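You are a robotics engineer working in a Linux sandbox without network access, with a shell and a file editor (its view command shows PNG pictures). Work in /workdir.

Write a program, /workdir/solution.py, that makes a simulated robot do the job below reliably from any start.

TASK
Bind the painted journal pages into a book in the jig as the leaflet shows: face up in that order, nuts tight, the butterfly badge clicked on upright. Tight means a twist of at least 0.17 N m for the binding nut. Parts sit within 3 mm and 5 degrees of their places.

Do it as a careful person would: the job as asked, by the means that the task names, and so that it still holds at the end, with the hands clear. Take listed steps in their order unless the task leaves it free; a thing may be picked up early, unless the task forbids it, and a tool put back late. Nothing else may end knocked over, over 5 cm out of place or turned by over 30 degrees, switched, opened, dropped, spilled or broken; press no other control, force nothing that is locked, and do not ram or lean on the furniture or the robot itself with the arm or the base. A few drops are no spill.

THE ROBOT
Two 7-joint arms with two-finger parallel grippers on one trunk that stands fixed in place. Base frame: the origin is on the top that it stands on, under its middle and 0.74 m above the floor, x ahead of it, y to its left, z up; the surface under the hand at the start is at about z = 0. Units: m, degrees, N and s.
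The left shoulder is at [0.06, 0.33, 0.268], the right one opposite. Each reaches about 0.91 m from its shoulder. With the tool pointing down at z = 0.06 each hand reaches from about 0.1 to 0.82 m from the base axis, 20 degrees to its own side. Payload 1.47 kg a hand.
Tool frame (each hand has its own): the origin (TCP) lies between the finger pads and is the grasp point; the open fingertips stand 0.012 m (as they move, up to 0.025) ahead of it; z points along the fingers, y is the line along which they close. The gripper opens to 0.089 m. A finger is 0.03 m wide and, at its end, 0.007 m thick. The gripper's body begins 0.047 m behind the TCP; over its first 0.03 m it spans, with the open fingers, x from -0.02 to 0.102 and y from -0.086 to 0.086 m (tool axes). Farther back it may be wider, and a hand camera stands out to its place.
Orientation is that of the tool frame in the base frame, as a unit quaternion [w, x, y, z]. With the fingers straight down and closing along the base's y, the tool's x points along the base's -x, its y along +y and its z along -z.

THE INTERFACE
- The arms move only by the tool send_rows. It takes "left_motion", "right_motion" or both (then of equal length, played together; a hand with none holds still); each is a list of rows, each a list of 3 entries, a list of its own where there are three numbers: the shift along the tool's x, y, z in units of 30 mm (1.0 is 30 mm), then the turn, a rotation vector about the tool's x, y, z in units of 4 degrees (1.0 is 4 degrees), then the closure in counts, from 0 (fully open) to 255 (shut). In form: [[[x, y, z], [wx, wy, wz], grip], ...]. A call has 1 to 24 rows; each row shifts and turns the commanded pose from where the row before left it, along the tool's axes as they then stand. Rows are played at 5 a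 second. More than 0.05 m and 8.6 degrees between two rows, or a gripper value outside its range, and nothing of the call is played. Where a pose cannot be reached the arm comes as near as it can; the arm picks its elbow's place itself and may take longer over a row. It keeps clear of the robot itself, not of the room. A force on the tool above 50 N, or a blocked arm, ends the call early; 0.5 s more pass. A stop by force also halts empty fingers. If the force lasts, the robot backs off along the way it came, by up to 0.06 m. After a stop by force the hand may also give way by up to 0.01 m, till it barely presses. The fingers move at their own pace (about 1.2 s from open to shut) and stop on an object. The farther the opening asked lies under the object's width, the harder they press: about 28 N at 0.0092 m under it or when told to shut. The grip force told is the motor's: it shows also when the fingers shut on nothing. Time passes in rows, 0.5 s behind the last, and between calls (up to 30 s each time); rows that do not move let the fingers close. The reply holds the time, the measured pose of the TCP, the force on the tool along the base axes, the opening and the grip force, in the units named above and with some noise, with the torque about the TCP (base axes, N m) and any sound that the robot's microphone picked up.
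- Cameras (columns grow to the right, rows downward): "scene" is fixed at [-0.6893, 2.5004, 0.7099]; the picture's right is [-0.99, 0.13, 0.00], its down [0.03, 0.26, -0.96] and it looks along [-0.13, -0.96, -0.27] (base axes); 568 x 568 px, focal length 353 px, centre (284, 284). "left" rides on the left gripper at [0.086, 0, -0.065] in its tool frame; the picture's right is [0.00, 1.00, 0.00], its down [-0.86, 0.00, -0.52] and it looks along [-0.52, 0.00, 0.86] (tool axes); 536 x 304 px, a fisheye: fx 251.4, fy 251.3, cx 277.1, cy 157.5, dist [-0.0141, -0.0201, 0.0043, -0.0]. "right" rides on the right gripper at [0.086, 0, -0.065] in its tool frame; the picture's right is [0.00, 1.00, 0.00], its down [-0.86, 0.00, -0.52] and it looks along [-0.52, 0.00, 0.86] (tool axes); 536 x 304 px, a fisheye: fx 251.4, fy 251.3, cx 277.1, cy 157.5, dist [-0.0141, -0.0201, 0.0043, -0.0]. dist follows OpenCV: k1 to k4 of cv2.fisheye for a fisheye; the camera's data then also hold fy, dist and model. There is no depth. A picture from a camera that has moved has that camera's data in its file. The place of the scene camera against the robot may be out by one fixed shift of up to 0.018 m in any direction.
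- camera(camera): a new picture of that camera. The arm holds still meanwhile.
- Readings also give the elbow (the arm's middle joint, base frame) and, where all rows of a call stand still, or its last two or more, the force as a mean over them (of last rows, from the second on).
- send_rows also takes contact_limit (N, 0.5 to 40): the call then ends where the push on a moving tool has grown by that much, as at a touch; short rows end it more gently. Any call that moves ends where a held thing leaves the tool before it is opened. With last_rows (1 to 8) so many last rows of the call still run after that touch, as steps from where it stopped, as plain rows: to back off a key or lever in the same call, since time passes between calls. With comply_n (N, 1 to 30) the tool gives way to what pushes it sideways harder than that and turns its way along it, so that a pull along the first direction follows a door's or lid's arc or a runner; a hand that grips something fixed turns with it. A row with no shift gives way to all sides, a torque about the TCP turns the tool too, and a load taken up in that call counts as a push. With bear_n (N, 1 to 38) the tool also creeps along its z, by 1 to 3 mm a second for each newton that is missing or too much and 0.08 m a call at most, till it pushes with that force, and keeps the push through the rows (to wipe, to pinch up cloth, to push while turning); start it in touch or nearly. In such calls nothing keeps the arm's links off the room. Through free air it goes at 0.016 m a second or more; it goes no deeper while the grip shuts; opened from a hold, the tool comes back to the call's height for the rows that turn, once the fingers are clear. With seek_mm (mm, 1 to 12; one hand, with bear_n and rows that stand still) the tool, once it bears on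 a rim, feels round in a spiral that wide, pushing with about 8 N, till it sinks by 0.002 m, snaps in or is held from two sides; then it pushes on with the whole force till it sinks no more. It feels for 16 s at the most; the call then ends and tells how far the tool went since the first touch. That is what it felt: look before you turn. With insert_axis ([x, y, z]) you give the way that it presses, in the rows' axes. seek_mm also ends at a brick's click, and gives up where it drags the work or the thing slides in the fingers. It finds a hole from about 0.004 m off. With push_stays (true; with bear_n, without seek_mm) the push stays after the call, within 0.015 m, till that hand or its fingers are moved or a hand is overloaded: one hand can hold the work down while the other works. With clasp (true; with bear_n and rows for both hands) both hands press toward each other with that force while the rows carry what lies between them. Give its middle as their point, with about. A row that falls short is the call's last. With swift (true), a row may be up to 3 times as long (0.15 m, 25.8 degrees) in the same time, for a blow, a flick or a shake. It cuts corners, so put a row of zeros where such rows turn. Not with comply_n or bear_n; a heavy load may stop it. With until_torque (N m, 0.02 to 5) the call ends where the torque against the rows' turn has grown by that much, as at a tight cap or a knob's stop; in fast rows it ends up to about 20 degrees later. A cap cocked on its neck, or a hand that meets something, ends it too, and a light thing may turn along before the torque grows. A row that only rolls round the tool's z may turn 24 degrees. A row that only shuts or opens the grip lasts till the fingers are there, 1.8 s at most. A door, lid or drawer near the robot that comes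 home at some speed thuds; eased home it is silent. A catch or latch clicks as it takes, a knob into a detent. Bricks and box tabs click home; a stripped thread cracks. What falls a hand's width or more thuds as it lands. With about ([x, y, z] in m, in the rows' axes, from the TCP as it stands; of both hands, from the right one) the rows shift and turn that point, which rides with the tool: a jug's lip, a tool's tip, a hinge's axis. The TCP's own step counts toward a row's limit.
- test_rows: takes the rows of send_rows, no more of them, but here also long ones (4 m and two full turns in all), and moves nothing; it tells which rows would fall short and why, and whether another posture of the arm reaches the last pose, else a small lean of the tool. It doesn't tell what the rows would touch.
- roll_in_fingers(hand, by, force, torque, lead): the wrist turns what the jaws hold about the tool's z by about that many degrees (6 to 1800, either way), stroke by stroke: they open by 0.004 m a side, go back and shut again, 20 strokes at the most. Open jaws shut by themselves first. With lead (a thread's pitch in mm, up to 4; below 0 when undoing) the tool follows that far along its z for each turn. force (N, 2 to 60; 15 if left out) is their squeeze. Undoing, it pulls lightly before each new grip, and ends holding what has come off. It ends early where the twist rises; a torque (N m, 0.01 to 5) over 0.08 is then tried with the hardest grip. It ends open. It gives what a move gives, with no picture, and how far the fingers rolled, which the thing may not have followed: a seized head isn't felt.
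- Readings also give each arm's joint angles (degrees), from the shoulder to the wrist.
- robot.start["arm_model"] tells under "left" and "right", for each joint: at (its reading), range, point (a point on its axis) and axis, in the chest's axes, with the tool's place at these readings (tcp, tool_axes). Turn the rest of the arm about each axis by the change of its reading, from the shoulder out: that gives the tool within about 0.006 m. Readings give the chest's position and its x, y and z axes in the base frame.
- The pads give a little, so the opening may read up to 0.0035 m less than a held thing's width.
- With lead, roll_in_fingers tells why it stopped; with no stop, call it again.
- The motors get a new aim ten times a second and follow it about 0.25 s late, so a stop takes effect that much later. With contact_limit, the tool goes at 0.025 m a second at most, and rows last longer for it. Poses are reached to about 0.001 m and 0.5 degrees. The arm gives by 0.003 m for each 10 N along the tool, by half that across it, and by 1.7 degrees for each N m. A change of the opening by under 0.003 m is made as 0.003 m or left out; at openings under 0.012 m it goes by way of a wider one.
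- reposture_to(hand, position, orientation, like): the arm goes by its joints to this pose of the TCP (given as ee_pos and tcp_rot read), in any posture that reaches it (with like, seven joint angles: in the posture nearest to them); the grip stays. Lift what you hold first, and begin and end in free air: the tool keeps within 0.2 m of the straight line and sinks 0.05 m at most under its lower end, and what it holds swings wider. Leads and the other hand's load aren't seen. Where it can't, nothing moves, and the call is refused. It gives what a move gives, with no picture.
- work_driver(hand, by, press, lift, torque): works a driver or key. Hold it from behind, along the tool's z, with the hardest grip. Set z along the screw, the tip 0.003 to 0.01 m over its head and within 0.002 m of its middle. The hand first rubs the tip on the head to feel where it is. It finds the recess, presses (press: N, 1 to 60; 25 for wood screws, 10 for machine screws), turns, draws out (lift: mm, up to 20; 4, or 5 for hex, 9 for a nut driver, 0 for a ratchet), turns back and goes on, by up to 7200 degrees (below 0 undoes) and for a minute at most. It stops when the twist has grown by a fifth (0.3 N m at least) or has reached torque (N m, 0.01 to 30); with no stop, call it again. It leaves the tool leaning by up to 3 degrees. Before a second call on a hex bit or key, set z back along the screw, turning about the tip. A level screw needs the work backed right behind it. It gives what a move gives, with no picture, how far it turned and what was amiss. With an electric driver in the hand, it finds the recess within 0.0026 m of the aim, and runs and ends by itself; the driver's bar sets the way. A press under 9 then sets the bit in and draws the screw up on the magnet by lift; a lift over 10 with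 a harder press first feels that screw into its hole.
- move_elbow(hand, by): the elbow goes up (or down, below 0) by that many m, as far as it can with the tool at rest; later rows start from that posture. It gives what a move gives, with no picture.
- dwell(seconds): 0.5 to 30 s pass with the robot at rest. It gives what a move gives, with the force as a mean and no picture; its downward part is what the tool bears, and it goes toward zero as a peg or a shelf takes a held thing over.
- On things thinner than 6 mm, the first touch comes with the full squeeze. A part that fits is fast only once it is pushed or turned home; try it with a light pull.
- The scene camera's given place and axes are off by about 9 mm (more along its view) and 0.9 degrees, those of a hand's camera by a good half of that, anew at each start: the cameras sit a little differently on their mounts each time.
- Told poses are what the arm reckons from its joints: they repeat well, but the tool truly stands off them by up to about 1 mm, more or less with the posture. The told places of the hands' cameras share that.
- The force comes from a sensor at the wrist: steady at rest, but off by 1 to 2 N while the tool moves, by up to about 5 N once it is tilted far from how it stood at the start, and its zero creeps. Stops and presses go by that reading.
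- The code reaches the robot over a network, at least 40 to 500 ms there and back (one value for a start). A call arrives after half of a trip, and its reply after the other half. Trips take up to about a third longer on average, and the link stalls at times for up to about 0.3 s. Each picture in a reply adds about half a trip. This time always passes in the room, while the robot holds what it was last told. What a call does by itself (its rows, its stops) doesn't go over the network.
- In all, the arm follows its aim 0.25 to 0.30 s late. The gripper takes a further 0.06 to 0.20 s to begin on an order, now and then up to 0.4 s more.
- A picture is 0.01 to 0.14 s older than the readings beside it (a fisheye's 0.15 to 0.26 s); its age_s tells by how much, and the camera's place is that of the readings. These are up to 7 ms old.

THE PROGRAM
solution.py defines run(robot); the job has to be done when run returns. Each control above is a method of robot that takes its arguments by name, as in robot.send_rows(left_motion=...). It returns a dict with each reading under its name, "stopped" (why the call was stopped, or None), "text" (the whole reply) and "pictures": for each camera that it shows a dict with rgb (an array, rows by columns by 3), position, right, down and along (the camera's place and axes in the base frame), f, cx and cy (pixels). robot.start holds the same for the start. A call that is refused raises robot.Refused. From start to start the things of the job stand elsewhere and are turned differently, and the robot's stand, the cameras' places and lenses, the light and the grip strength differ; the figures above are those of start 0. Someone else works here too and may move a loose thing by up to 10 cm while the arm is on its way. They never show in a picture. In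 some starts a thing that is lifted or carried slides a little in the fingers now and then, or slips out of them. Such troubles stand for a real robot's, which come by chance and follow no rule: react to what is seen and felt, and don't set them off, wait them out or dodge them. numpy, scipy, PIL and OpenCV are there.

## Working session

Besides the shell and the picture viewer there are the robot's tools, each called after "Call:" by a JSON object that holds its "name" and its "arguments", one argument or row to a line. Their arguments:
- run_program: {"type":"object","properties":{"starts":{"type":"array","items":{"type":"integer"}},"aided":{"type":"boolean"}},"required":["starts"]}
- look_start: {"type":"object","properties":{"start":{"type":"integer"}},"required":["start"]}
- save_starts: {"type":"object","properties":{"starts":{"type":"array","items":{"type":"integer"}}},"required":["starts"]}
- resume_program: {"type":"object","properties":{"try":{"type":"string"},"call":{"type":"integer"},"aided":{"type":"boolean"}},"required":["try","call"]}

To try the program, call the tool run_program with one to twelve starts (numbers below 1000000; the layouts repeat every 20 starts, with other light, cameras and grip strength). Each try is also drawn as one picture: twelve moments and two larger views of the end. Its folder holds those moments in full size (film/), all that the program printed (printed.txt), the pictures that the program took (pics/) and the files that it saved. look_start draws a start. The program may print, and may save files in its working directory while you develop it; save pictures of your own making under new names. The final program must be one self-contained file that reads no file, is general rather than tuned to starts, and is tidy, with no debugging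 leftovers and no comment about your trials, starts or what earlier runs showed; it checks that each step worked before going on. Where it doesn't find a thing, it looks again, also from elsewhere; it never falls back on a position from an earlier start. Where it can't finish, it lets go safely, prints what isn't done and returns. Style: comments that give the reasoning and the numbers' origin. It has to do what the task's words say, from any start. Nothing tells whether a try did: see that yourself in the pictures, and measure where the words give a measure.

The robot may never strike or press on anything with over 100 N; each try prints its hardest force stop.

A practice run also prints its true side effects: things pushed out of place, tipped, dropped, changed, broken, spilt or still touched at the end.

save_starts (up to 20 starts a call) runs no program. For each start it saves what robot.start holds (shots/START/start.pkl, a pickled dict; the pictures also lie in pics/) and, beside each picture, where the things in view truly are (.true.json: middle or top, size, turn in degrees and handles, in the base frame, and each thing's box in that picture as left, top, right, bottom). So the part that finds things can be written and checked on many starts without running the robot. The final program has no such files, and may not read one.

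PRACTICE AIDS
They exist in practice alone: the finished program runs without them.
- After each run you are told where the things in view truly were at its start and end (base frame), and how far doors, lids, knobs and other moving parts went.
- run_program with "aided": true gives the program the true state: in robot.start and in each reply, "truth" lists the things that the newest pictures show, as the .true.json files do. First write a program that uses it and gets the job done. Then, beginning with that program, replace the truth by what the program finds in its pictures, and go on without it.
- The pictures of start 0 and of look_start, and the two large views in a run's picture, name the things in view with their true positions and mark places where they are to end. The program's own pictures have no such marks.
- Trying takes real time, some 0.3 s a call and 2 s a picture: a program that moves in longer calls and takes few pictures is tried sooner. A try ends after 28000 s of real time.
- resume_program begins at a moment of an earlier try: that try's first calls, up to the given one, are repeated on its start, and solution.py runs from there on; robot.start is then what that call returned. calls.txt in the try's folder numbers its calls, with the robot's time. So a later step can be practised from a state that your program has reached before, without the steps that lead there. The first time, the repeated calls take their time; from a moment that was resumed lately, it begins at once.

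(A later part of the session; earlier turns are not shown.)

```bash
cd /workdir; cat src/d_parts.py src/e_bench.py
```

```text
# ---------------------------------------------------------------------------------------------
# Finding the parts
# ---------------------------------------------------------------------------------------------
def calibrate(views, near, more_views):
    """Find the camera's true offset from pictures of the back cover with the wrist rolled between them.

    The cover's size and height are known, so each picture tells where the camera was against it;
    only one offset makes the cover come out at the same place in all. Returns that place, or None.
    """
    half, thick = SHEETS["back cover"]
    top = REST_TOP + thick
    outline = outline_of("back cover")
    seen = []
    for view in views:
        # A camera that sits higher than told makes the cover seem lower, so try several heights.
        found = [item for dz in np.arange(-0.027, 0.028, 0.003) for item in find_rectangles(
            view, level(near.p, top + dz, near.yaw), np.full(2, half), np.full(2, 0.035), (-1.5, 0, 1.5), 0.002)]
        if not found:
            return None
        best = max(found, key=lambda item: item[0])[1]
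        seen.append(fit([view], outline, best, np.array([0.005, 0.005, 0.005, 0.01, 0.01, 0.02]))[0])
    cover = level(np.mean([frame.p for frame in seen], 0), top, np.mean([frame.yaw for frame in seen]))
    lens = views[0].lens
    lens.offset[:3] += np.mean([(cover.p - frame.p) @ view.told_axes for view, frame in zip(views, seen)], 0)
    lens_spread = np.array([0.005] * 3 + [0.01] * 3)
    cover, share, lens.offset = fit(views, outline, cover, flat_spread(0.01, 3), lens_spread, (4, 3, 2, 1.5))
    if share < 0.6:
        return None
    # Rolling cannot tell a turned cover from a camera turned round the wrist; views from elsewhere can.
    cover, _, lens.offset = fit(views + more_views, outline, cover, flat_spread(0.002, 1), lens_spread, (3, 2, 2))
    return cover


def disc_points(inner, outer, centre=(0, 0)):
    return np.vstack([circle(radius, centre=centre).points for radius in np.linspace(inner, outer, 3)])


def hole_darkness(view, frame, centre, radius):
    """By what share the darkest spot near centre is darker than the face around it."""
    spot, face = (patch(view, frame, disc_points(*span, centre)) for span in ((0, radius), (radius + 0.003, radius + 0.005)))
    if len(spot) < 48 or len(face) < 24:
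        return 0.0
    return 1 - np.percentile(spot.mean(1), 15) / np.percentile(face.mean(1) + 1, 30)


def sheet_name(view, frame):
    """Tell the sheets apart by their colour against the light wood and table around them."""
    grid = np.array(list(product(np.linspace(-0.1, 0.1, 41), repeat=2)))
    reach = np.abs(grid).max(1)
    face, around = patch(view, frame, grid[reach < 0.058]), patch(view, frame, grid[reach > 0.08])
    if len(face) < 250 or len(around) < 100:
        return None
    red, green, blue = np.median(face, 0)
    light = np.percentile(around.mean(1), 70)
    if red > 1.7 * green:
        return "red page"
    if green > 1.3 * red:
        return "teal page"
    if blue < 0.5 * green:
        return "yellow page"
    if max(red, green, blue) < 0.6 * light:
        label = np.mean(face.mean(1) > (red + green + blue) / 3 + 0.3 * light)
        return "front cover" if label > 0.03 else "back cover"
    return "white page" if blue > 0.82 * red else None


def find_nuts(view, plane, reach):
    """Nuts: (score, frame). Where their top mirrors a lamp the hole shows; else they look brass."""
    found = []
    for score, frame in find_discs(view, plane, NUT_RADIUS, reach, 0.6):
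        face, around = (patch(view, frame, disc_points(*span)) for span in ((0.005, 0.010), (0.018, 0.024)))
        if len(face) < 40 or len(around) < 24:
            continue
        (_, redness, yellowness), ground = tints(np.median(face, 0)), tints(np.median(around, 0))
        brass = yellowness > ground[2] + 0.3 and -0.1 < redness < 0.6
        hole = hole_darkness(view, frame, (0, 0), 0.003)
        if brass or (hole > 0.4 and -0.1 < redness < 0.6):
            found.append((score + max(hole, 0.4), frame))
    return found


def blueness(rgb):
    return np.clip(-tints(rgb)[..., 2], 0, 0.5) * 2


def find_badges(view, plane, reach):
    """Badges: (score, frame). A light disc with a blue butterfly that leaves its rim free."""
    found = []
    for score, frame in find_discs(view, plane, BADGE_FACE, reach, 0.45):
        middle, rim = (patch(view, frame, disc_points(*span)) for span in ((0.004, 0.010), (0.017, 0.0185)))
        if len(middle) > 40 and len(rim) > 24:
            blue = blueness(middle).mean() - blueness(np.median(rim, 0))
            if blue > 0.3:
                found.append((score + blue, frame))
    return found


def find_strips(view, plane, reach, yaws, pitch):
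    """Spine strips: (score, frame). A narrow bar with a dark hole near each end."""
    found = []
    for score, frame in find_rectangles(view, plane, STRIP_HALF, reach, yaws, pitch, 0.55):
        holes = min(hole_darkness(view, frame, (x, 0), HOLE_RADIUS) for x in (-HOLE_ALONG, HOLE_ALONG))
        if holes > 0.1:
            found.append((score + holes, frame))
    return found


def outline_of(name):
    if name == "back cover":   # the jig's fences hide its corners, and the posts its holes
        return rectangle(np.full(2, SHEETS[name][0]), SHEETS[name][1], share=0.6)
    if name == NUT:
        return circle(NUT_RADIUS, NUT_HEIGHT, count=32)
    if name == BADGE:
        return circle(BADGE_FACE, count=48)
    if name == STRIP:
        half, thick, across = STRIP_HALF, STRIP_THICK, 0.0
    else:
        half, thick, across = np.full(2, SHEETS[name][0]), SHEETS[name][1], HOLE_ACROSS
    return rectangle(half, thick) + hole(HOLE_RADIUS, (-HOLE_ALONG, across)) + hole(HOLE_RADIUS, (HOLE_ALONG, across))


def fit_posts(views, book):
    """Where the book's middle lies by the posts, or None if they do not show.

    Only the far side of a post's top stands out against the cover; the near side runs into its shank.
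    The brass glitters, so its edge is sought from outside, like that of a hole.
    """
    rims = hole(POST_RADIUS, (-HOLE_ALONG, HOLE_ACROSS), 32) + hole(POST_RADIUS, (HOLE_ALONG, HOLE_ACROSS), 32)
    start, frames = level(book.p, POST_TOP, book.yaw), []
    for view in views:
        to_camera = start.local(view.camera().p)[:2] - rims.points
        far = np.sum(to_camera * rims.normals, 1) > 0.2 * np.linalg.norm(to_camera, axis=1)
        frame, share, _ = fit([view], Outline(*[column[far] for column in rims]), start, flat_spread(0.002, 1), reaches=(4, 3, 2))
        if share > 0.5:
            frames.append(frame)
    if not frames:
        return None
    return level(np.mean([frame.p for frame in frames], 0), POST_TOP, np.mean([frame.yaw for frame in frames]))


def butterfly_heading(view, frame):
    """The frame turned so that its x points where the butterfly's head does.

    The butterfly's mirror line gives the direction; its fore wings reach out farther than the hind
    ones, which tells head from tail.
    """
    count, radii = 360, np.arange(0.004, 0.0175, 0.001)
    ways = circle(1, count=count).normals
    colour = tints(view.sample(view.project(frame.point(radii[:, None, None] * ways)))[0])
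    face = np.median(colour[colour[..., 0] >= np.percentile(colour[..., 0], 70)], 0)
    wings = np.minimum(np.linalg.norm(colour - face, axis=-1), 0.5) * radii[:, None]
    # A ring folded onto itself about the angle a gives the ring's convolution with itself at 2a.
    line = np.argmax(np.fft.irfft((np.fft.rfft(wings) ** 2).sum(0))) / 2
    forward = wings[radii > 0.012].sum(0) @ ways @ turn(Z, line)[:2, 0] > 0
    return Frame(frame.p, frame.R @ turn(Z, line if forward else line + 180))


def find_back_cover(views):
    """Roughly where the back cover lies, by cameras that are not calibrated yet and may be 2 cm off."""
    half, thick = SHEETS["back cover"]
    seen = {"back cover": [], "front cover": []}
    for view, dz in product(views, np.arange(-0.024, 0.025, 0.008)):
        plane = level(view.camera().p, REST_TOP + thick + dz)
        for score, frame in find_rectangles(view, plane, np.full(2, half), np.array([0.15, 0.2]), np.arange(-9, 10, 3), 0.002, 0.7):
            seen.get(sheet_name(view, frame), []).append((score, frame))
    # With its label hidden, the front cover looks the same.
    fronts = [frame.p for _, frame in seen["front cover"]]
    backs = [item for item in seen["back cover"] if all(np.linalg.norm((item[1].p - p)[:2]) > 0.06 for p in fronts)]
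    return max(backs, key=lambda item: item[0])[1] if backs else None


# ---------------------------------------------------------------------------------------------
# What stands on the table
# ---------------------------------------------------------------------------------------------
@dataclass(eq=False)
class Part:
    name: str
    frame: Frame
    score: float = 0.0

    def solid(self):
        if self.name in SHEETS:
            (half, height), radius = SHEETS[self.name], 0.0
            half = (half, half)
        else:
            width, height = SMALL_PARTS[self.name]
            half, radius = (STRIP_HALF, 0.0) if self.name == STRIP else ((0, 0), width / 2)
        return Solid(self.frame.point([0, 0, -height / 2]), (*half, height / 2), self.frame.R, radius)


class Bench:
    """Where the things were last seen, and the room that they take up."""

    def __init__(self):
        self.jig = None      # its middle, turned with the board
        self.rests = []      # the blocks under the sheets and the strip
        self.loose = []      # parts that lie about
        self.bound = []      # parts that are in the book

    def board(self):
        return upright(self.jig.point(-JIG_ON_BOARD), BOARD_HALF, 0, BOARD_TOP, self.jig.R)

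    def grounds(self):
        """What a part may lie on."""
        table = upright((0.3, 0), (1, 1), -0.1, 0)
        jig = upright(self.jig.p, (JIG_HALF, JIG_HALF), 0, FENCE_TOP, self.jig.R)
        return [table, self.board(), jig, *self.rests, *[part.solid() for part in self.bound if part.name in SHEETS]]

    def surroundings(self):
        """The leaflet leans back by 27 degrees just behind the board; pictures and a rag lie off its ends."""
        lean = self.jig.R @ turn(Y, 27)
        foot = at_height(self.jig.point([0.205, 0]), 0)
        return [Solid(foot + lean @ [0.1, 0, 0.15], (0.1, 0.25, 0.16), lean),
                upright(self.jig.point([0.41, 0]), (0.2, 0.7), 0, 0.02, self.jig.R),
                upright(self.jig.point([0.15, 0.64]), (0.25, 0.2), 0, 0.045, self.jig.R)]

    def solids(self, without=None):
        wall = upright((0.82, 0), (0.1, 1), 0, 1)
        if self.jig is None:   # nothing is found yet: the parts are all low, the leaflet stands at the back
            return [wall, upright((0.3, 0), (1, 1), -0.1, 0), upright((0.3, 0), (0.18, 0.6), 0, POST_TOP),
                    Solid(np.array([0.6, 0, 0.09]), (0.1, 0.4, 0.16), turn(Y, 27))]
        posts = [upright(self.jig.point([x, HOLE_ACROSS]), (0, 0), 0, POST_TOP, radius=0.004)
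                 for x in (-HOLE_ALONG, HOLE_ALONG)]
        parts = [part.solid() for part in self.loose + self.bound if part is not without]
        return [wall, *self.grounds(), *self.surroundings(), *posts, *parts]

    def ground_under(self, p):
        return max(solid.centre[2] + solid.half[2] for solid in self.grounds()
                   if solid.distance(at_height(p, solid.centre[2])) <= 0)

    def book_top(self):
        return max(part.frame.p[2] for part in self.bound if part.name in SHEETS)

    def note_rests(self, part):
        """The blocks are hidden under the part that they carry, so their place is taken from it."""
        frame = part.frame
        if part.name in SHEETS:
            self.rests.append(upright(frame.p, (REST_HALF, REST_HALF), 0, REST_TOP, frame.R))
        elif part.name == STRIP:
            self.rests += [upright(frame.point([x, 0]), (0.005, 0.016), 0, STRIP_REST_TOP, frame.R) for x in (-0.043, 0.043)]

    def explains(self, view, p):
        """Whether what the view shows at p is a painted sheet or one of the things around the board."""
        camera = view.camera().p
        for part in self.loose:
            if part.name in SHEETS:
                near, far = part.frame.local(camera), part.frame.local(p)
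                crossing = near + (far - near) * near[2] / (near[2] - far[2])
                if np.abs(crossing[:2]).max() < SHEETS[part.name][0] + 0.003:
                    return True
        return any(solid.distance(at_height(p, 0.01)) < 0 for solid in self.surroundings())

    def detect(self, view, name, centre, reach):
        """Parts of that name that the view shows within reach of centre, the likeliest first."""
        reach, found = np.broadcast_to(reach, 2), []
        if name in SHEETS:
            half, thick = SHEETS[name]
            plane = level(centre, REST_TOP + thick, self.jig.yaw)
            found = [item for item in find_rectangles(view, plane, np.full(2, half), reach, np.arange(-20, 21, 2.5), 0.002, 0.6)
                     if sheet_name(view, item[1]) == name]
        elif name == STRIP:
            for ground in (STRIP_REST_TOP, BOARD_TOP, self.book_top()):
                found += find_strips(view, level(centre, ground + STRIP_THICK), reach, np.arange(-90, 90, 3), 0.002)
        else:
            finder, height = find_nuts if name == NUT else find_badges, SMALL_PARTS[name][1]
            for ground in (0, BOARD_TOP, REST_TOP, self.book_top()):
                found += [(score, frame) for score, frame in finder(view, level(centre, ground + height), reach)
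                          if any(abs(self.ground_under(frame.point(aside)) - ground) < 0.007
                                 for aside in circle(0.012, count=4).points)]
        if name not in SHEETS:
            found = [item for item in found if not self.explains(view, item[1].p)]
        return [Part(name, frame, score) for score, frame in strongest(found, 0.02)]

    def note(self, parts):
        """Add parts that are not known yet, whether as loose or as bound."""
        for part in sorted(parts, key=lambda part: -part.score):
            same = [other for other in self.loose + self.bound if other.name == part.name]
            apart = 0.02 if part.name == NUT else np.inf
            if all(np.linalg.norm((other.frame.p - part.frame.p)[:2]) > apart for other in same):
                self.loose.append(part)

    def free_places(self):
        """Spots of the bare board with room for a hand, the roomiest near the jig first."""
        grid = self.jig.point(np.array(list(product(np.arange(-0.06, 0.17, 0.02), np.arange(-0.3, 0.31, 0.02)))))
        room = clearance(grid[:, None] * [1, 1, 0] + 0.018 * Z, 0, self.solids()[3:])
        order = np.argsort(0.2 * np.linalg.norm(grid - self.jig.p, axis=1) - np.minimum(room, 0.06))
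        return [at_height(grid[i], BOARD_TOP) for i in order if room[i] > 0.04]


# ---------------------------------------------------------------------------------------------
# Ways to take the parts
# ---------------------------------------------------------------------------------------------
class SheetWay(NamedTuple):
    """The poses by which the hand takes a sheet off its rest, and the grip that comes of it."""
    above: Pose
    before: Pose
    under: Pose
    arc: list
    lifted: Pose
    grip: Frame


# A sheet must not be squeezed edge to edge, and its rest is too low for a level hand. So one finger
# goes under the fore edge from above and tips the sheet up on its rest, until the jaws can shut on
# its faces. Each entry holds: dip of the hand going in, dip when shutting, tip of the sheet
# (degrees), the opening, and how far the finger goes under the edge. Steeper ones need less room.
SCOOPS = [(35, 22, 16, 0.025, 0.016), (41, 23, 16, 0.026, 0.015), (47, 25, 17, 0.028, 0.014), (51, 28, 18, 0.028, 0.013)]
CARRY_DIP = 10   # a sheet is carried spine down by this much, which keeps the knuckle off the board


def sheet_way(part, scoop, along, yaw, side):
    """along: where on the fore edge; yaw: turn of the hand in the sheet's plane; side: of its camera."""
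    (half, thick), sheet = SHEETS[part.name], part.frame
    steep, dip, tip, opening, depth = scoop
    axes, ahead = turn(Z, yaw) @ np.array([-side * X, side * Z, Y]).T, tip_reach(opening) - depth

    def finger_under(edge, dip):
        R = sheet.R @ turn(X, -dip)
        return Pose(edge + R @ [0, -ahead, opening / 2], R @ axes, opening)

    edge, lever = sheet.point([along, -half, -thick]), half + REST_HALF
    under = finger_under(edge - 0.002 * Z, steep)
    before = under.shifted(-0.035 * under.R[:, 2])
    # The sheet creeps 3 mm away as it tips, so the finger goes after it.
    arc = [finger_under(edge + sheet.R @ (lever * (Y - turn(X, -tip * s) @ Y) + 0.003 * s * Y), steep + (dip - steep) * s)
           for s in (1 / 3, 2 / 3, 1)]
    grip = Frame(np.array([-along, ahead + half, thick / 2]) @ axes, axes.T)
    return SheetWay(before.shifted(0.05 * Z), before, under, arc, arc[-1].shifted(0.06 * Z).opened(0), grip)


def sheet_over(place, grip, z):
    """The tool pose that holds a sheet over a place, dipped for carrying, with its holes at height z."""
    R = place.R @ turn(X, -CARRY_DIP)
    return grip.tool_for(Frame(at_height(place.point([0, HOLE_ACROSS]), z) - R @ [0, HOLE_ACROSS, 0], R))


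def letting_go(tool, sheet, half, floor):
    """Open a little, so that the spine drops; dip the lower finger toward the floor; draw it out."""
    opened = tool.opened(0.012)
    across = sheet.local(tool.p)[0]
    dipped = opened.turned(turn(sheet.R[:, 0], -14), sheet.point([across, -half, -0.007]))
    tips = dipped.p[2] + finger_points(dipped.opening)[:, :8] @ dipped.R[2]
    dipped = dipped.shifted(-min(0.008, tips.min() - floor - 0.003) * Z)
    return opened, dipped, dipped.shifted(-0.025 * turn(Z, sheet.yaw) @ Y)


def grasp_from_above(part, yaw, lean=0, slide=0.0):
    """The open hand round a small part, or None if the pads would not reach down to its middle.

    lean tips the hand about its closing line; slide takes the part off the middle of the pads.
    """
    width, height = SMALL_PARTS[part.name]
    R = turn(Z, yaw) @ turn(Y, lean) @ DOWN
    # The tips' lower corner ends a little above the part's underside.
    room = height / 2 - min(0.002, height / 4) - 0.015 * abs(R[2, 0]) - slide * R[2, 0]
    bite = room / -R[2, 2]
    tips = part.frame.p - height / 2 * Z + R @ [-slide, 0, bite]
    return Pose(tips - tip_reach(width) * R[:, 2], R, width + 0.016) if bite > 0.001 else None
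```

```bash
cd /workdir; sed -n 1,330p src/f_job.py
```

```text
# ---------------------------------------------------------------------------------------------
# The job
# ---------------------------------------------------------------------------------------------
TRIES = 6
CARRY_HEIGHT = 0.105   # of the TCP with a small part: its underside then passes 2 cm over the posts
TIGHT = 0.24           # N m; the task asks for 0.17, and the pads slip on a nut at about 0.35


class Binder:
    def __init__(self, robot):
        self.bench, readings = Bench(), dict(robot.start)
        self.left, self.right = (Arm(robot, hand, readings, self.bench.solids) for hand in ("left", "right"))
        self.left.other, self.right.other = self.right, self.left
        self.book = {}        # for each arm, where its own camera and joints put the book
        self.lookout = None   # the left hand's pose and posture over the spine, and the book seen from there
        self.held = None      # the arm that holds a part, the part, and the grip
        self.way = None       # how the last sheet was taken
        self.surveys = 0
        self.failures = 0     # of the present step

    # Finding things
    def take_survey(self):
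        """Pictures of the whole board and of the table by the robot; each time from other stations."""
        shift, swing = [((0, 0), 0), ((-0.04, 0.06), 25), ((0.02, -0.06), -25)][self.surveys % 3]
        self.surveys += 1
        views = {}
        for arm, side in ((self.left, 1), (self.right, -1)):
            arm.other.park()
            views[arm] = []
            for x, y, yaw in ((0.34, 0.13, 0), (0.34, 0.36, 0), (0.19, 0.12, 180), (0.24, 0.45, 180)):
                place = np.array([x + shift[0], side * (y + shift[1]), 0.24])
                poses = [Pose(place, turn(Z, yaw + swing + off) @ turn(Y, 8) @ DOWN) for off in (0, -20, 20, -40, 40)]
                if arm.begin([[pose] for pose in poses], [0, 0.3, 0.3, 0.6, 0.6]) is not None:
                    views[arm].append(arm.picture())
        return views

    def note_survey(self, views, names):
        """Sheets come first, as their paintings could be taken for the small parts."""
        self.bench.loose = [part for part in self.bench.loose if part.name not in names]
        for name in sorted(names, key=lambda name: name not in SHEETS):
            self.bench.note([part for view in views[self.left] + views[self.right]
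                             for part in self.bench.detect(view, name, view.camera().p, (0.22, 0.3))])

    def calibrate_over(self, arm, near, survey):
        """Roll the wrist over the jig to calibrate the camera, and find the posts with it."""
        arm.other.park()
        arm.lens.offset, centre = np.zeros(6), at_height(near.p, 0.15)
        if arm.begin([[Pose(centre, turn(Z, first + step * k) @ DOWN) for k in range(4)]
                      for first in range(0, 360, 30) for step in (90,)]) is None:
            raise Trouble(f"the {arm.hand} hand cannot be rolled over the jig")
        views = [arm.picture()]
        for _ in range(3):
            arm.play(arm.aim.toward(arm.aim.turned(turn(Z, 90), centre), 4))
            views.append(arm.picture())
        cover = calibrate(views, near, survey)
        if cover is None or fit_posts(views, cover) is None:
            raise Trouble(f"the {arm.hand} camera does not make out the back cover and its posts")
        self.book[arm] = cover

    def find_everything(self):
        views = self.take_survey()
        all_views = views[self.left] + views[self.right]
        near = find_back_cover(all_views)
        if near is None:
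            raise Trouble("the jig with the back cover is not to be seen")
        for arm in (self.right, self.left):
            self.calibrate_over(arm, near, views[arm])
        book = self.book[self.left]
        # The board's long edges tell its turn better than the small cover does.
        board = fit(all_views, rectangle(BOARD_HALF, BOARD_TOP), level(book.point(-JIG_ON_BOARD), BOARD_TOP, book.yaw),
                    flat_spread(0.002, 1), reaches=(5, 4, 4))[0]
        self.bench.jig = level(book.p, REST_TOP, board.yaw)
        self.bench.bound = [Part("back cover", level(book.p, REST_TOP + SHEETS["back cover"][1], book.yaw))]
        self.note_survey(views, [*list(SHEETS)[1:], *SMALL_PARTS])
        self.bench.rests = []
        for part in self.bench.loose:
            self.bench.note_rests(part)
        self.choose_lookout()

    def choose_lookout(self):
        """Put the left camera over the spine line, where it sees both posts and a sheet above them."""
        book = self.book[self.left]
        camera = at_height(book.point([0, HOLE_ACROSS]), 0.175)
        turns = [book.R @ turn(Z, yaw) @ turn(X, -lean) @ turn(Z, 90) @ DOWN for yaw in (0, -15, 15) for lean in (22, 12)]
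        poses = [Pose(camera - R @ CAMERA_ON_TOOL, R, FULL_OPENING) for R in turns]
        index = self.left.begin([[pose] for pose in poses], 0.1 * np.arange(len(poses)))
        if index is None:
            raise Trouble("the left camera cannot be brought over the posts")
        # The posts stand in the back cover, whose long edges give their place better than they do.
        cover, share, _ = fit([self.left.picture()], outline_of("back cover"), book, flat_spread(0.003, 1))
        if share < 0.5:
            raise Trouble("the left camera does not make out the back cover")
        self.lookout = poses[index], self.left.joints(), cover

    def go_to_lookout(self):
        """Always in the same posture, so that the arm's own errors are the same as well."""
        if not self.left.travel(*self.lookout[:2]):
            raise Trouble("the left camera cannot be brought over the posts")
        self.left.set_opening(FULL_OPENING)

    def known(self, name):
        """The likeliest loose part of that name; with none in mind, the whole table is searched anew."""
        for search in (False, True):
            if search:
                self.note_survey(self.take_survey(), [name])
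            parts = [part for part in self.bench.loose if part.name == name]
            if parts:
                return max(parts, key=lambda part: part.score)
        raise Trouble(f"no {name} is to be seen")

    def examine(self, arm, part):
        """Look at a part from right above, and note its exact place. It may have been moved by 10 cm."""
        bench = self.bench
        arm.other.park()
        for _ in range(3):
            aimed = part.frame.p
            view = arm.look_at(aimed, 0.2 if part.name in SHEETS else 0.16)
            taken = [other.frame.p for other in bench.bound if other.name == part.name]
            seen = [other for other in bench.detect(view, part.name, aimed, 0.12)
                    if all(np.linalg.norm((other.frame.p - p)[:2]) > 0.015 for p in taken)]
            if not seen:
                bench.loose.remove(part)
                raise Trouble(f"the {part.name} is not where it was last seen")
            part.frame = max(seen, key=lambda other: other.score - 5 * np.linalg.norm(other.frame.p - aimed)).frame
            if np.linalg.norm((part.frame.p - aimed)[:2]) < 0.03:
                break
        if part.name in (NUT, BADGE):
            part.frame = level(part.frame.p, bench.ground_under(part.frame.p) + SMALL_PARTS[part.name][1])
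        part.frame = fit([view], outline_of(part.name), part.frame, flat_spread(0.003, 2))[0]
        if part.name == BADGE:
            part.frame = butterfly_heading(view, part.frame)
        # A nut may have lain hidden, or have been moved to where the fingers are to go.
        bench.loose = [other for other in bench.loose if other is part or other.name != part.name
                       or np.linalg.norm((other.frame.p - part.frame.p)[:2]) > 0.02]
        bench.note(bench.detect(view, NUT, aimed, 0.12))

    def check_still_there(self, arm, part):
        """A last look from just above the part: someone may have moved it while the arm was on its way."""
        view = arm.picture()
        if part.name in SHEETS:
            frame, share, _ = fit([view], outline_of(part.name), part.frame, flat_spread(0.003, 1), reaches=(5, 3, 2))
            there = share > 0.2 and np.linalg.norm(frame.p - part.frame.p) < 0.004
        else:
            there = any(np.linalg.norm((other.frame.p - part.frame.p)[:2]) < 0.008
                        for other in self.bench.detect(view, part.name, part.frame.p, 0.012))
        if not there:
            raise Trouble(f"the {part.name} no longer shows where it was")

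    def variety(self, count):
        """Costs that make each new attempt at a step prefer other ways than the last one did."""
        return np.random.default_rng(self.failures).uniform(0, 0.15 * min(self.failures, 3), count)

    def check_hold(self):
        arm, part, _ = self.held
        width = SHEETS[part.name][1] + 0.001 if part.name in SHEETS else SMALL_PARTS[part.name][0]
        if not arm.holds(width, min(0.0035, 0.7 * width)):
            raise Trouble(f"the {arm.hand} hand does not hold the {part.name}")

    # Sheets
    def sheet_ways(self, part):
        """The ways to take a sheet and lay it on the posts that keep the hand clear, with their costs."""
        book, solids = self.book[self.right], self.bench.solids(without=part)
        half, ways = SHEETS[part.name][0], []
        for (rank, scoop), along, yaw, side in product(enumerate(SCOOPS), (0, -0.025, 0.025, -0.047, 0.047),
                                                       (0, -15, 15, -30, 30), (1, -1)):
            way = sheet_way(part, scoop, along, yaw, side)
            low = sheet_over(book, way.grip, 0.048)
            release = letting_go(low, way.grip.carried_by(low), half, self.bench.book_top())
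            poses = [way.above, way.before, *way.before.toward(way.under, 3), *way.arc, low, *release]
            gap = hand_clearance(poses, solids).min()
            if gap > 0.0015:
                path = [way.above, way.under, way.arc[-1], way.lifted, self.waiting_pose(way.grip), low, release[-1]]
                ways.append((0.12 * rank + 5 * abs(along) + abs(yaw) / 60 - 60 * min(gap, 0.004), way, path))
        return sorted(ways, key=lambda item: item[0])[:60]

    def waiting_pose(self, grip):
        """Where a sheet waits for the left camera: above all parts, and clear of the posts' view."""
        book = self.book[self.right]
        return sheet_over(book, grip, 0.11).shifted(book.R @ [0.03, -0.05, 0])

    def take_sheet(self, part):
        arm, name = self.right, part.name
        self.examine(arm, part)
        ways = self.sheet_ways(part)
        index = arm.begin([path for _, _, path in ways], [cost for cost, _, _ in ways] + self.variety(len(ways)))
        if index is None:
            raise Trouble(f"there is no way to get a finger under the {name}")
        way = self.way = ways[index][1]
        self.check_still_there(arm, part)
        arm.move(way.above, way.before)
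        if not arm.feel(way.under, step=0.005):
            arm.move(way.before)
            raise Trouble(f"the finger met something on its way under the {name}")
        arm.play(way.arc)   # in three quick rows: tipped slowly, the sheet hops forward on its rest
        arm.set_opening(0)
        self.held = arm, part, way.grip
        self.check_hold()
        arm.move(way.lifted, step=0.02)

    def return_sheet(self):
        """Lay the held sheet back on its rest, the way it was taken."""
        arm, way = self.right, self.way
        arm.move(self.waiting_pose(way.grip), way.lifted, way.arc[-1].opened(0), step=0.02)
        self.held = None
        arm.set_opening(way.under.opening)
        arm.move(*way.arc[::-1], way.under, way.before, way.above, step=0.005)

    def see_held_sheet(self, search):
        """Correct the grip by what the left camera shows of the sheet."""
        arm, part, grip = self.held
        view, tool = self.left.picture(), arm.measured()
        guess, outline = grip.carried_by(tool), outline_of(part.name)
        starts = [guess]
        if search:
            found = find_rectangles(view, guess, np.full(2, SHEETS[part.name][0]), np.full(2, 0.02), np.arange(-12, 13, 1.5), 0.001, 0.2)
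            starts += [frame for _, frame in found[:3]]
        spread = np.array([0.003, 0.003, 0.003, 0.02, 0.02, 0.03])
        frame, share, _ = max((fit([view], outline, start, spread, reaches=(6, 3, 2, 1.5)) for start in starts), key=lambda r: r[1])
        if share < 0.4:
            raise Trouble(f"the left camera does not make out the {part.name} in the hand")
        self.held = arm, part, frame.in_hand(tool)
        return frame

    def thread_sheet(self):
        """Bring the held sheet's holes over the posts and lower it onto them, all by sight.

        The sheet gives in the pinch, so the wrist cannot feel whether the posts have gone in.
        """
        arm, part, grip = self.held
        book = self.lookout[2]
        arm.move(self.waiting_pose(grip))
        self.check_hold()
        part.frame = grip.carried_by(arm.aim)   # the left arm is to keep clear of it
        self.go_to_lookout()
        if self.failures:   # a miss may have shifted the back cover, which has 1 mm of play in the jig
            book = fit_posts([self.left.picture()], book) or book
        arm.move(sheet_over(book, grip, POST_TOP + 0.018))
        self.see_held_sheet(search=True)
        holes = np.array([[-HOLE_ALONG, HOLE_ACROSS], [HOLE_ALONG, HOLE_ACROSS]])
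        for _ in range(4):
            arm.settle(sheet_over(book, self.held[2], POST_TOP + 0.007))
            miss = self.see_held_sheet(search=False).point(holes) - book.point(holes)
            if np.linalg.norm(miss[:, :2], axis=1).max() < 0.0005:   # the holes have 1 mm to spare
                break
        else:
            raise Trouble(f"the holes of the {part.name} do not come to rest over the posts")
        grip, over = self.held[2], arm.aim
        arm.feel(over.shifted(-0.011 * Z), step=0.002)
        if self.see_held_sheet(search=False).point(holes)[:, 2].max() > POST_TOP - 0.001:
            self.held = arm, part, grip
            arm.move(over.shifted(0.01 * Z))
            raise Trouble(f"the {part.name} did not go onto the posts")
        arm.feel(over.shifted(-0.019 * Z), step=0.002)

    def release_sheet(self):
        arm, part, grip = self.held
        part.frame = grip.carried_by(arm.aim)
        opened, dipped, back = letting_go(arm.aim, part.frame, SHEETS[part.name][0], self.bench.book_top())
        self.held = None
        arm.set_opening(opened.opening)
        arm.feel(dipped, step=0.002)
        arm.feel(back, step=0.005)
        arm.move(arm.aim.shifted(turn(Z, part.frame.yaw) @ [0, -0.015, 0.08]))

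    def sheet_lies_at(self, name, place):
        self.go_to_lookout()
        view = self.left.picture()
        frame, share, _ = fit([view], outline_of(name), place, np.array([0.002, 0.002, 0.003, 0.03, 0.03, 0.02]))
        return share > 0.4 and np.linalg.norm(frame.p - place.p) < 0.003 and sheet_name(view, frame) == name

    def bind_sheet(self, name):
        book = self.lookout[2]
        place = level(book.p, self.bench.book_top() + SHEETS[name][1], book.yaw)
        part = self.held[1] if self.held else self.known(name)
        if self.held or np.linalg.norm((part.frame.p - place.p)[:2]) > 0.02:
            if not self.held:
                self.take_sheet(part)
            self.thread_sheet()
            self.release_sheet()
        if not self.sheet_lies_at(name, place):
            self.left.park()
            self.press(self.right, place.point([0, HOLE_ACROSS - 0.005]), 4)   # it may have jammed on the posts
            self.right.park()
            if not self.sheet_lies_at(name, place):
                self.bench.loose.remove(part)
                raise Trouble(f"the {name} does not lie flat on the posts")
        self.add_to_book(part, place)

    def press(self, arm, spot, force):
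        """Press straight down on a spot with the shut fingertips; returns what was heard."""
        touches = [Pose(spot + tip_reach(0) * Z, turn(Z, yaw) @ DOWN) for yaw in range(0, 360, 45)]
        index = arm.begin([[touch.shifted(0.05 * Z), touch] for touch in touches])
        if index is None:
            raise Trouble(f"the {arm.hand} hand cannot be brought over the book")
        arm.set_opening(0)
        arm.feel(touches[index].shifted(0.004 * Z), step=0.004)
        arm.play([arm.aim] * 15, bear_n=force)
        heard = arm.readings.get("heard")
        arm.move(touches[index].shifted(0.05 * Z), step=0.015)
        return heard

    def add_to_book(self, part, place):
        self.bench.loose = [other for other in self.bench.loose if other is not part]
        self.bench.bound.append(Part(part.name, place))

    # Small parts
    def small_ways(self, part, places, awkward):
        """Paths (over the part, at it, lifted, over a place, at it) that keep the hand clear, with costs.

        With awkward, the hand may also lean and take the part with one side of its pads.
        """
        solids, ways = self.bench.solids(without=part), []
        width, height = SMALL_PARTS[part.name]
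        walls = [solid for solid in solids if solid.distance(part.frame.p - height * Z) > 0.001]
        yaws = np.arange(0, 360, 30) + self.bench.jig.yaw
        if part.name == STRIP:
            yaws = np.array([0, 180]) + part.frame.yaw
        elif self.may_lean(part):   # the jaws then have to close nearly along the board's edge
            yaws = np.array([0, -15, 15, 180, 165, 195]) + self.bench.jig.yaw
        for yaw, lean in product(yaws, range(-50, 51, 10) if awkward else (0,)):
            grasps = []
            for slide in (0, -0.004, 0.004, -0.008, 0.008, -0.011, 0.011) if awkward else (0,):
                grasp = grasp_from_above(part, yaw, lean, slide)
                if grasp is None:
                    continue
                poses = [grasp.shifted(0.012 * k * Z) for k in range(4)] + [grasp.opened(width)]
                if hand_clearance(poses, solids).min() > 0.0008:
                    gap = min(hand_clearance(poses, walls).min(), 0.008)
```

```bash
cd /workdir; sed -n 330,600p src/f_job.py; cat dev_tail.py
```

```text
                    gap = min(hand_clearance(poses, walls).min(), 0.008)
                    grasps.append((abs(lean) / 60 + 20 * abs(slide) - 50 * gap, grasp))
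            if not grasps:
                continue
            cost, grasp = min(grasps, key=lambda item: item[0])
            ends = [part.frame.in_hand(grasp).tool_for(place) for place in places]
            gaps = hand_clearance([end.opened(grasp.opening) for end in ends], solids)
            swings = [np.linalg.norm(rotation_vector(grasp.R.T @ end.R)) for end in ends]
            for i in [i for i in np.argsort(swings) if gaps[i] > 0.0008][:3]:
                ways.append((cost + 0.05 * swings[i], [grasp.shifted(0.036 * Z), grasp, grasp.raised_to(CARRY_HEIGHT).opened(0),
                                                       ends[i].raised_to(CARRY_HEIGHT), ends[i]]))
        return ways

    def may_lean(self, part):
        """A nut up to about 13 mm off the board can lie aslant on its edge."""
        return part.name == NUT and 0 < self.bench.board().distance(at_height(part.frame.p, BOARD_TOP / 2)) < 0.018

    def able_arm(self, part, places, awkward=False):
        """An arm that can take the part to one of the places, if there is one."""
        for arm in (self.right, self.left):
            arm.other.park()
            paths = [path for _, path in self.small_ways(part, places(arm), awkward)]
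            if paths and arm.postures(paths):
                return arm
        return None

    def carry(self, arm, part, places, awkward=False):
        """Take a small part from above and bring it over one of the places; returns that place."""
        ways = self.small_ways(part, places, awkward)
        index = arm.begin([path for _, path in ways], [cost for cost, _ in ways] + self.variety(len(ways)))
        if index is None:
            raise Trouble(f"the {arm.hand} hand has no way to take the {part.name}")
        above, grasp, lifted, over, end = ways[index][1]
        self.check_still_there(arm, part)
        arm.move(above, grasp.shifted(0.015 * Z))
        if not arm.feel(grasp) and np.linalg.norm(arm.aim.p - grasp.p) > (0.008 if self.may_lean(part) else 0.003):
            raise Trouble(f"the fingers met something on their way down to the {part.name}")
        arm.set_opening(0)
        self.held = arm, part, part.frame.in_hand(arm.aim)
        self.check_hold()
        arm.move(lifted, step=0.015)
        arm.move(over, step=0.025)
        self.check_hold()
        return self.held[2].carried_by(end)

    def see_held_part(self):
        """Correct the grip by what the hand's own camera shows: a part may slide or turn between the pads."""
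        arm, part, grip = self.held
        view, tool, outline = arm.picture(), arm.measured(), outline_of(part.name)
        self.check_hold()
        centred = Frame(grip.p * [1, 0, 1], grip.R)   # the jaws centre it along their closing line
        starts = [Frame(centred.p + [dx, 0, dz], centred.R).carried_by(tool) for dx, dz in product((0, -0.003, 0.003), repeat=2)]
        spread = np.array([0.003, 0.003, 0.002, 0.03, 0.03, 0.02])
        frame, share, _ = max((fit([view], outline, start, spread, reaches=(5, 3, 2)) for start in starts), key=lambda r: r[1])
        if share < 0.3:
            raise Trouble(f"the {arm.hand} camera does not make out the {part.name} in the hand")
        if part.name == BADGE:
            frame = butterfly_heading(view, frame)
        self.held = arm, part, frame.in_hand(tool)
        return view

    def let_go(self):
        """Open round the held small part, which stands on something, and rise from it."""
        arm, part, grip = self.held
        part.frame, self.held = grip.carried_by(arm.aim), None
        arm.set_opening(SMALL_PARTS[part.name][0] + 0.012)
        arm.move(arm.aim.shifted(0.04 * Z), step=0.015)

    def set_down(self, place):
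        arm, _, grip = self.held
        low = grip.tool_for(place)
        arm.move(low.raised_to(max(arm.aim.p[2], CARRY_HEIGHT)), low.shifted(0.012 * Z))
        arm.feel(low.shifted(-0.003 * Z), step=0.002)
        self.let_go()

    def spare_places(self, name):
        return [level(p, p[2] + SMALL_PARTS[name][1], yaw) for p in self.bench.free_places()[:1] for yaw in range(0, 360, 90)]

    def fetch(self, name, places):
        """Bring a small part over one of places(arm); returns the arm and that place.

        A part that a plumb hand cannot take to its place is first set down on the open board.
        """
        part = self.known(name)
        for _ in range(2):
            arm = None if self.may_lean(part) else self.able_arm(part, places)
            direct = arm is not None
            arm = arm or self.able_arm(part, lambda arm: self.spare_places(name), awkward=True)
            if arm is None:
                raise Trouble(f"neither hand can take the {name} where it lies")
            self.examine(arm, part)
            if direct and not self.may_lean(part):
                return arm, self.carry(arm, part, places(arm))
            self.set_down(self.carry(arm, part, self.spare_places(name), awkward=True))
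        raise Trouble(f"the {name} cannot be taken to the book")

    def in_book(self, arm, local, top, yaw=0):
        book = self.book[arm]
        return level(book.point(local), top, book.yaw + yaw)

    def seen_at(self, arm, name, place):
        """The part of that name if it lies at the place, by a look from above; else None."""
        arm.other.park()
        view = arm.look_at(place.p, 0.14)
        if name == STRIP:
            found = find_strips(view, place, np.full(2, 0.008), (-3, 0, 3), 0.001)
        else:
            found = (find_nuts if name == NUT else find_badges)(view, place, np.full(2, 0.008))
        if not found:
            return None
        frame = fit([view], outline_of(name), max(found, key=lambda item: item[0])[1], np.array([0.002, 0.002, 0.003, 0, 0, 0.02]))[0]
        if np.linalg.norm((frame.p - place.p)[:2]) > 0.003:
            return None
        return butterfly_heading(view, frame) if name == BADGE else frame

    def bind_strip(self):
        top = self.bench.book_top() + STRIP_THICK
        arm, place = self.fetch(STRIP, lambda arm: [self.in_book(arm, [0, HOLE_ACROSS], top, yaw) for yaw in (0, 180)])
        part, hover = self.held[1], POST_TOP + STRIP_THICK + 0.004
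        # From beside the posts one picture shows both them and the strip, so the camera's errors cancel.
        arm.move(self.held[2].tool_for(level(place.p - 0.03 * self.book[arm].R[:, 1], hover, place.yaw)))
        posts = fit_posts([self.see_held_part()], self.book[arm]) or self.book[arm]
        place = level(posts.point([0, HOLE_ACROSS]), top, posts.yaw + 180 * round((place.yaw - posts.yaw) / 180))
        arm.settle(self.held[2].tool_for(level(place.p, hover, place.yaw)))
        low = arm.aim.shifted((top + 0.001 - hover) * Z)
        if not arm.feel(low, step=0.0015) and arm.aim.p[2] > low.p[2] + 0.003:
            arm.play([arm.aim] * 3, bear_n=5, seek_mm=3)
        if arm.measured().p[2] > low.p[2] + 0.004:
            raise Trouble("the spine strip did not go onto the posts")
        self.let_go()
        frame = self.seen_at(arm, STRIP, place)
        if frame is None or abs(frame.p[2] - top) > 0.003:
            raise Trouble("the spine strip does not lie flat on the posts")
        self.add_to_book(part, place)

    def start_nut(self, post):
        """Set a nut on a post. It sinks about 4 mm before the thread takes."""
        resting = POST_TOP + NUT_HEIGHT
        arm, place = self.fetch(NUT, lambda arm: [self.in_book(arm, post, resting, yaw) for yaw in range(0, 360, 90)])
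        part = self.held[1]
        arm.move(arm.aim.shifted((resting + 0.008 - self.held[2].carried_by(arm.aim).p[2]) * Z))
        self.see_held_part()
        nut = self.held[2].carried_by(arm.aim)
        arm.settle(arm.aim.shifted(self.in_book(arm, post, resting + 0.003).p - nut.p))
        arm.play([arm.aim] * 3, bear_n=6, seek_mm=4)
        self.check_hold()
        self.let_go()
        return arm, part

    def bind_nut(self, post):
        strip_top = self.bench.book_top() + STRIP_THICK
        started = POST_TOP + NUT_HEIGHT - 0.004
        arm = self.right
        if not (self.failures and self.seen_at(arm, NUT, self.in_book(arm, post, started))):
            arm, part = self.start_nut(post)
            if self.seen_at(arm, NUT, self.in_book(arm, post, started)) is None:
                raise Trouble("the nut does not sit on the post")
            self.bench.loose.remove(part)
        nut = Part(NUT, self.in_book(arm, post, started))
        grasps = [grasp_from_above(nut, yaw) for yaw in range(0, 360, 45)]
        index = arm.begin([[grasp.shifted(0.04 * Z), grasp, grasp.turned(turn(Z, 75), grasp.p), grasp.turned(turn(Z, -75), grasp.p)]
                           for grasp in grasps])
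        if index is None:
            raise Trouble("the hand cannot be brought over the nut")
        arm.move(grasps[index].shifted(0.04 * Z), grasps[index].shifted(0.015 * Z))
        if not arm.feel(grasps[index]):
            raise Trouble("the fingers met something on their way down to the nut")
        # The thread has a pitch of 1 mm and 6 mm to go; a call makes nearly three turns.
        for _ in range(5):
            reply = arm.call("roll_in_fingers", hand=arm.hand, by=1800, force=15, torque=TIGHT, lead=1.0)
            arm.aim = arm.measured()
            if reply["stopped"]:
                break
        arm.move(arm.aim.shifted(0.04 * Z), step=0.015)
        if "rose to the torque" not in (reply["stopped"] or ""):
            raise Trouble(f"the nut did not get tight: {reply['stopped']}")
        place = self.in_book(arm, post, strip_top + NUT_HEIGHT)
        frame = self.seen_at(arm, NUT, place)
        if frame is None or abs(frame.p[2] - place.p[2]) > 0.004:
            raise Trouble("the nut is not down on the strip")
        self.add_to_book(nut, place)

    def bind_badge(self):
        home = self.bench.book_top() + BADGE_HEIGHT
        arm = self.right
        if not (self.failures and self.seen_at(arm, BADGE, self.in_book(arm, STUD, home))):
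            arm, place = self.fetch(BADGE, lambda arm: [self.in_book(arm, STUD, home)])
            arm.move(self.held[2].tool_for(place).shifted((STUD_HEIGHT + 0.008) * Z))
            self.see_held_part()
            badge = self.held[2].carried_by(arm.aim)
            upright_pose = arm.aim.turned(turn(Z, wrap(place.yaw - badge.yaw)), badge.p)
            arm.settle(upright_pose.shifted(place.p + (STUD_HEIGHT + 0.003) * Z - badge.p))
            arm.play([arm.aim] * 3, bear_n=5, seek_mm=4)
            self.let_go()
        place = self.in_book(arm, STUD, home)
        frame = self.seen_at(arm, BADGE, place)
        if frame is None:
            raise Trouble("the badge does not sit on its stud")
        self.bench.loose = [part for part in self.bench.loose if part.name != BADGE]
        # Pushed by the jaws, the badge would slide between them: press it with the shut fingertips.
        heard = self.press(arm, at_height(frame.p, home), 25)
        if not heard:
            raise Trouble("the badge did not click")
        frame = self.seen_at(arm, BADGE, place)
        if frame is None or abs(wrap(frame.yaw - place.yaw)) > 3:
            raise Trouble("the badge is not upright")
        self.add_to_book(Part(BADGE, place), place)

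    # Running the steps
    def make_safe(self):
        """After a mishap: take stock of what the hands hold, and bring them up into free air."""
        if self.held:
            arm, part, grip = self.held
            try:
                self.check_hold()
            except Trouble:
                self.held = None
                below = grip.carried_by(arm.measured())
                part.frame = level(below.p, part.frame.p[2], below.yaw)
        for arm in (self.left, self.right):
            if arm.aim.p[2] < CARRY_HEIGHT - 0.005:
                arm.play(arm.line([arm.aim.raised_to(CARRY_HEIGHT)], 0.015))
        if self.held and self.held[1].name not in SHEETS:
            arm, part, grip = self.held
            now = grip.carried_by(arm.aim)
            self.set_down(level(self.bench.free_places()[0], BOARD_TOP + SMALL_PARTS[part.name][1], now.yaw))

    def attempt(self, step):
        for self.failures in range(TRIES):
            try:
                if self.failures:
                    self.make_safe()
                step()
                return True
            except Trouble as trouble:
                print(f"  {trouble}")
        return False

    def steps(self):
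        yield "find the jig and the parts", self.find_everything
        for name in list(SHEETS)[1:]:
            yield f"lay the {name} on the posts", partial(self.bind_sheet, name)
        yield "lay the spine strip on the posts", self.bind_strip
        yield "tighten the far nut", partial(self.bind_nut, [HOLE_ALONG, HOLE_ACROSS])
        yield "tighten the near nut", partial(self.bind_nut, [-HOLE_ALONG, HOLE_ACROSS])
        yield "click the badge on", self.bind_badge


def run(robot):
    binder = Binder(robot)
    steps = list(binder.steps())
    while steps and binder.attempt(steps[0][1]):
        print(f"done: {steps.pop(0)[0]}")
    if steps:
        print("NOT done: " + "; ".join(text for text, _ in steps))
    try:
        binder.make_safe()
        if binder.held:
            binder.return_sheet()
        binder.right.park()
        binder.left.park()
    except Trouble as trouble:
        print(trouble)


# ---- development logging (not part of the final program)
import pickle as _pickle, builtins as _builtins, sys as _sys, time as _time
np.set_printoptions(precision=4, suppress=True, linewidth=200)
_LOG = open('log.txt', 'w'); _STATE = dict(t=0, n=0, truth=[]); _PICS = []
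def _log(*a): _builtins.print('%4d %6.1f' % (_STATE['n'], _STATE['t']), *a, file=_LOG, flush=True)
def print(*a): _builtins.print('[%d]' % _STATE['t'], *a); _log('PRINT', *a)
def _caller():
    f = _sys._getframe(2); names = []
    while f:
        if isinstance(f.f_locals.get('self'), Binder) and f.f_code.co_name not in ('attempt',) and f.f_code.co_name[0] != '_': names.append(f.f_code.co_name)
        f = f.f_back
    return '<'.join(names[:2])
def _tr(t): return '%s %s y%s t%s z%s' % (t['name'][:6], t['centre'], t['yaw'], t['tilt'], t['foot_top_z'])
class _Proxy:
    def __init__(s, robot): s._r = robot; s.start = robot.start; s.Refused = robot.Refused; s.readings = dict(robot.start)
    def __getattr__(s, name):
        def call(**kw):
            _STATE['n'] += 1
            try: r = getattr(s._r, name)(**kw)
            except s.Refused as e: _log(_caller(), name, 'REFUSED', str(e)[:160]); raise
            s.readings.update(r); _STATE['t'] = r.get('time', _STATE['t'])
            if 'truth' in r: _STATE['truth'] = [t for t in r['truth'] if 'yaw' in t]
            h = kw.get('hand') or kw.get('camera') or ('left' if 'left_motion' in kw else 'right')
            extra = [l for l in r['text'].split('\n') if l and not l.startswith(('left_', 'right_', 'time', 'chest', 'left joints', 'right joints', 'truth'))]
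            R = s.readings
            if name == 'test_rows': _log(_caller(), name, r['text'][:200].replace('\n', ' ')) if 'fall short' in r['text'] else 0
            elif name == 'camera':
                _PICS.append(dict(n=_STATE['n'], who=_caller(), hand=h, pic=r['pictures'][h], truth=_STATE['truth'], readings={k: R[k] for k in R if k.startswith(('left', 'right'))},
                                  lens={a.hand: a.lens.offset.copy() for a in (_STATE['b'].left, _STATE['b'].right)}))
                _log(_caller(), 'camera', h, '#%d' % (len(_PICS) - 1))
            elif name != 'dwell':
                _log(_caller(), name[:6], h[0], {k: v for k, v in kw.items() if k in ('contact_limit', 'bear_n', 'seek_mm')} or '', R[h + '_ee_pos'], 'w', R[h + '_grip_width'], 'F', R[h + '_force'],
                     np.round(R[h + '_joint angles']).astype(int).tolist() if name[0] == 'r' else '', extra or '')
            return r
        return call
_fit = fit
def fit(views, outline, frame, spread, *a, **k):
    r = _fit(views, outline, frame, spread, *a, **k); F = r[0]
    near = [t for t in _STATE['truth'] if np.linalg.norm(np.array(t['centre'][:2]) - F.p[:2]) < .012 and 'board' not in t['name']]
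    near = sorted(near, key=lambda t: abs(t['centre'][2] - F.p[2] + .003))[:1]
    _log('    fit', _caller(), F.p, 'y%.1f tilt%.1f sh%.2f' % (F.yaw, np.degrees(np.arccos(min(1, F.R[2, 2]))), r[1]), '| TRUE' * len(near), *map(_tr, near))
    return r
_init = Binder.__init__
def _init2(self, robot): _STATE['b'] = self; _init(self, robot)
Binder.__init__ = _init2
_run = run
def run(robot):
    try: _run(_Proxy(robot))
    finally:
        b = _STATE['b']
        _pickle.dump(dict(pics=_PICS, start={k: v for k, v in robot.start.items() if k != 'pictures'}, jig=b.bench.jig and tuple(b.bench.jig),
                          book={a.hand: f and tuple(f) for a, f in b.book.items()}), open('data.pkl', 'wb'))
```

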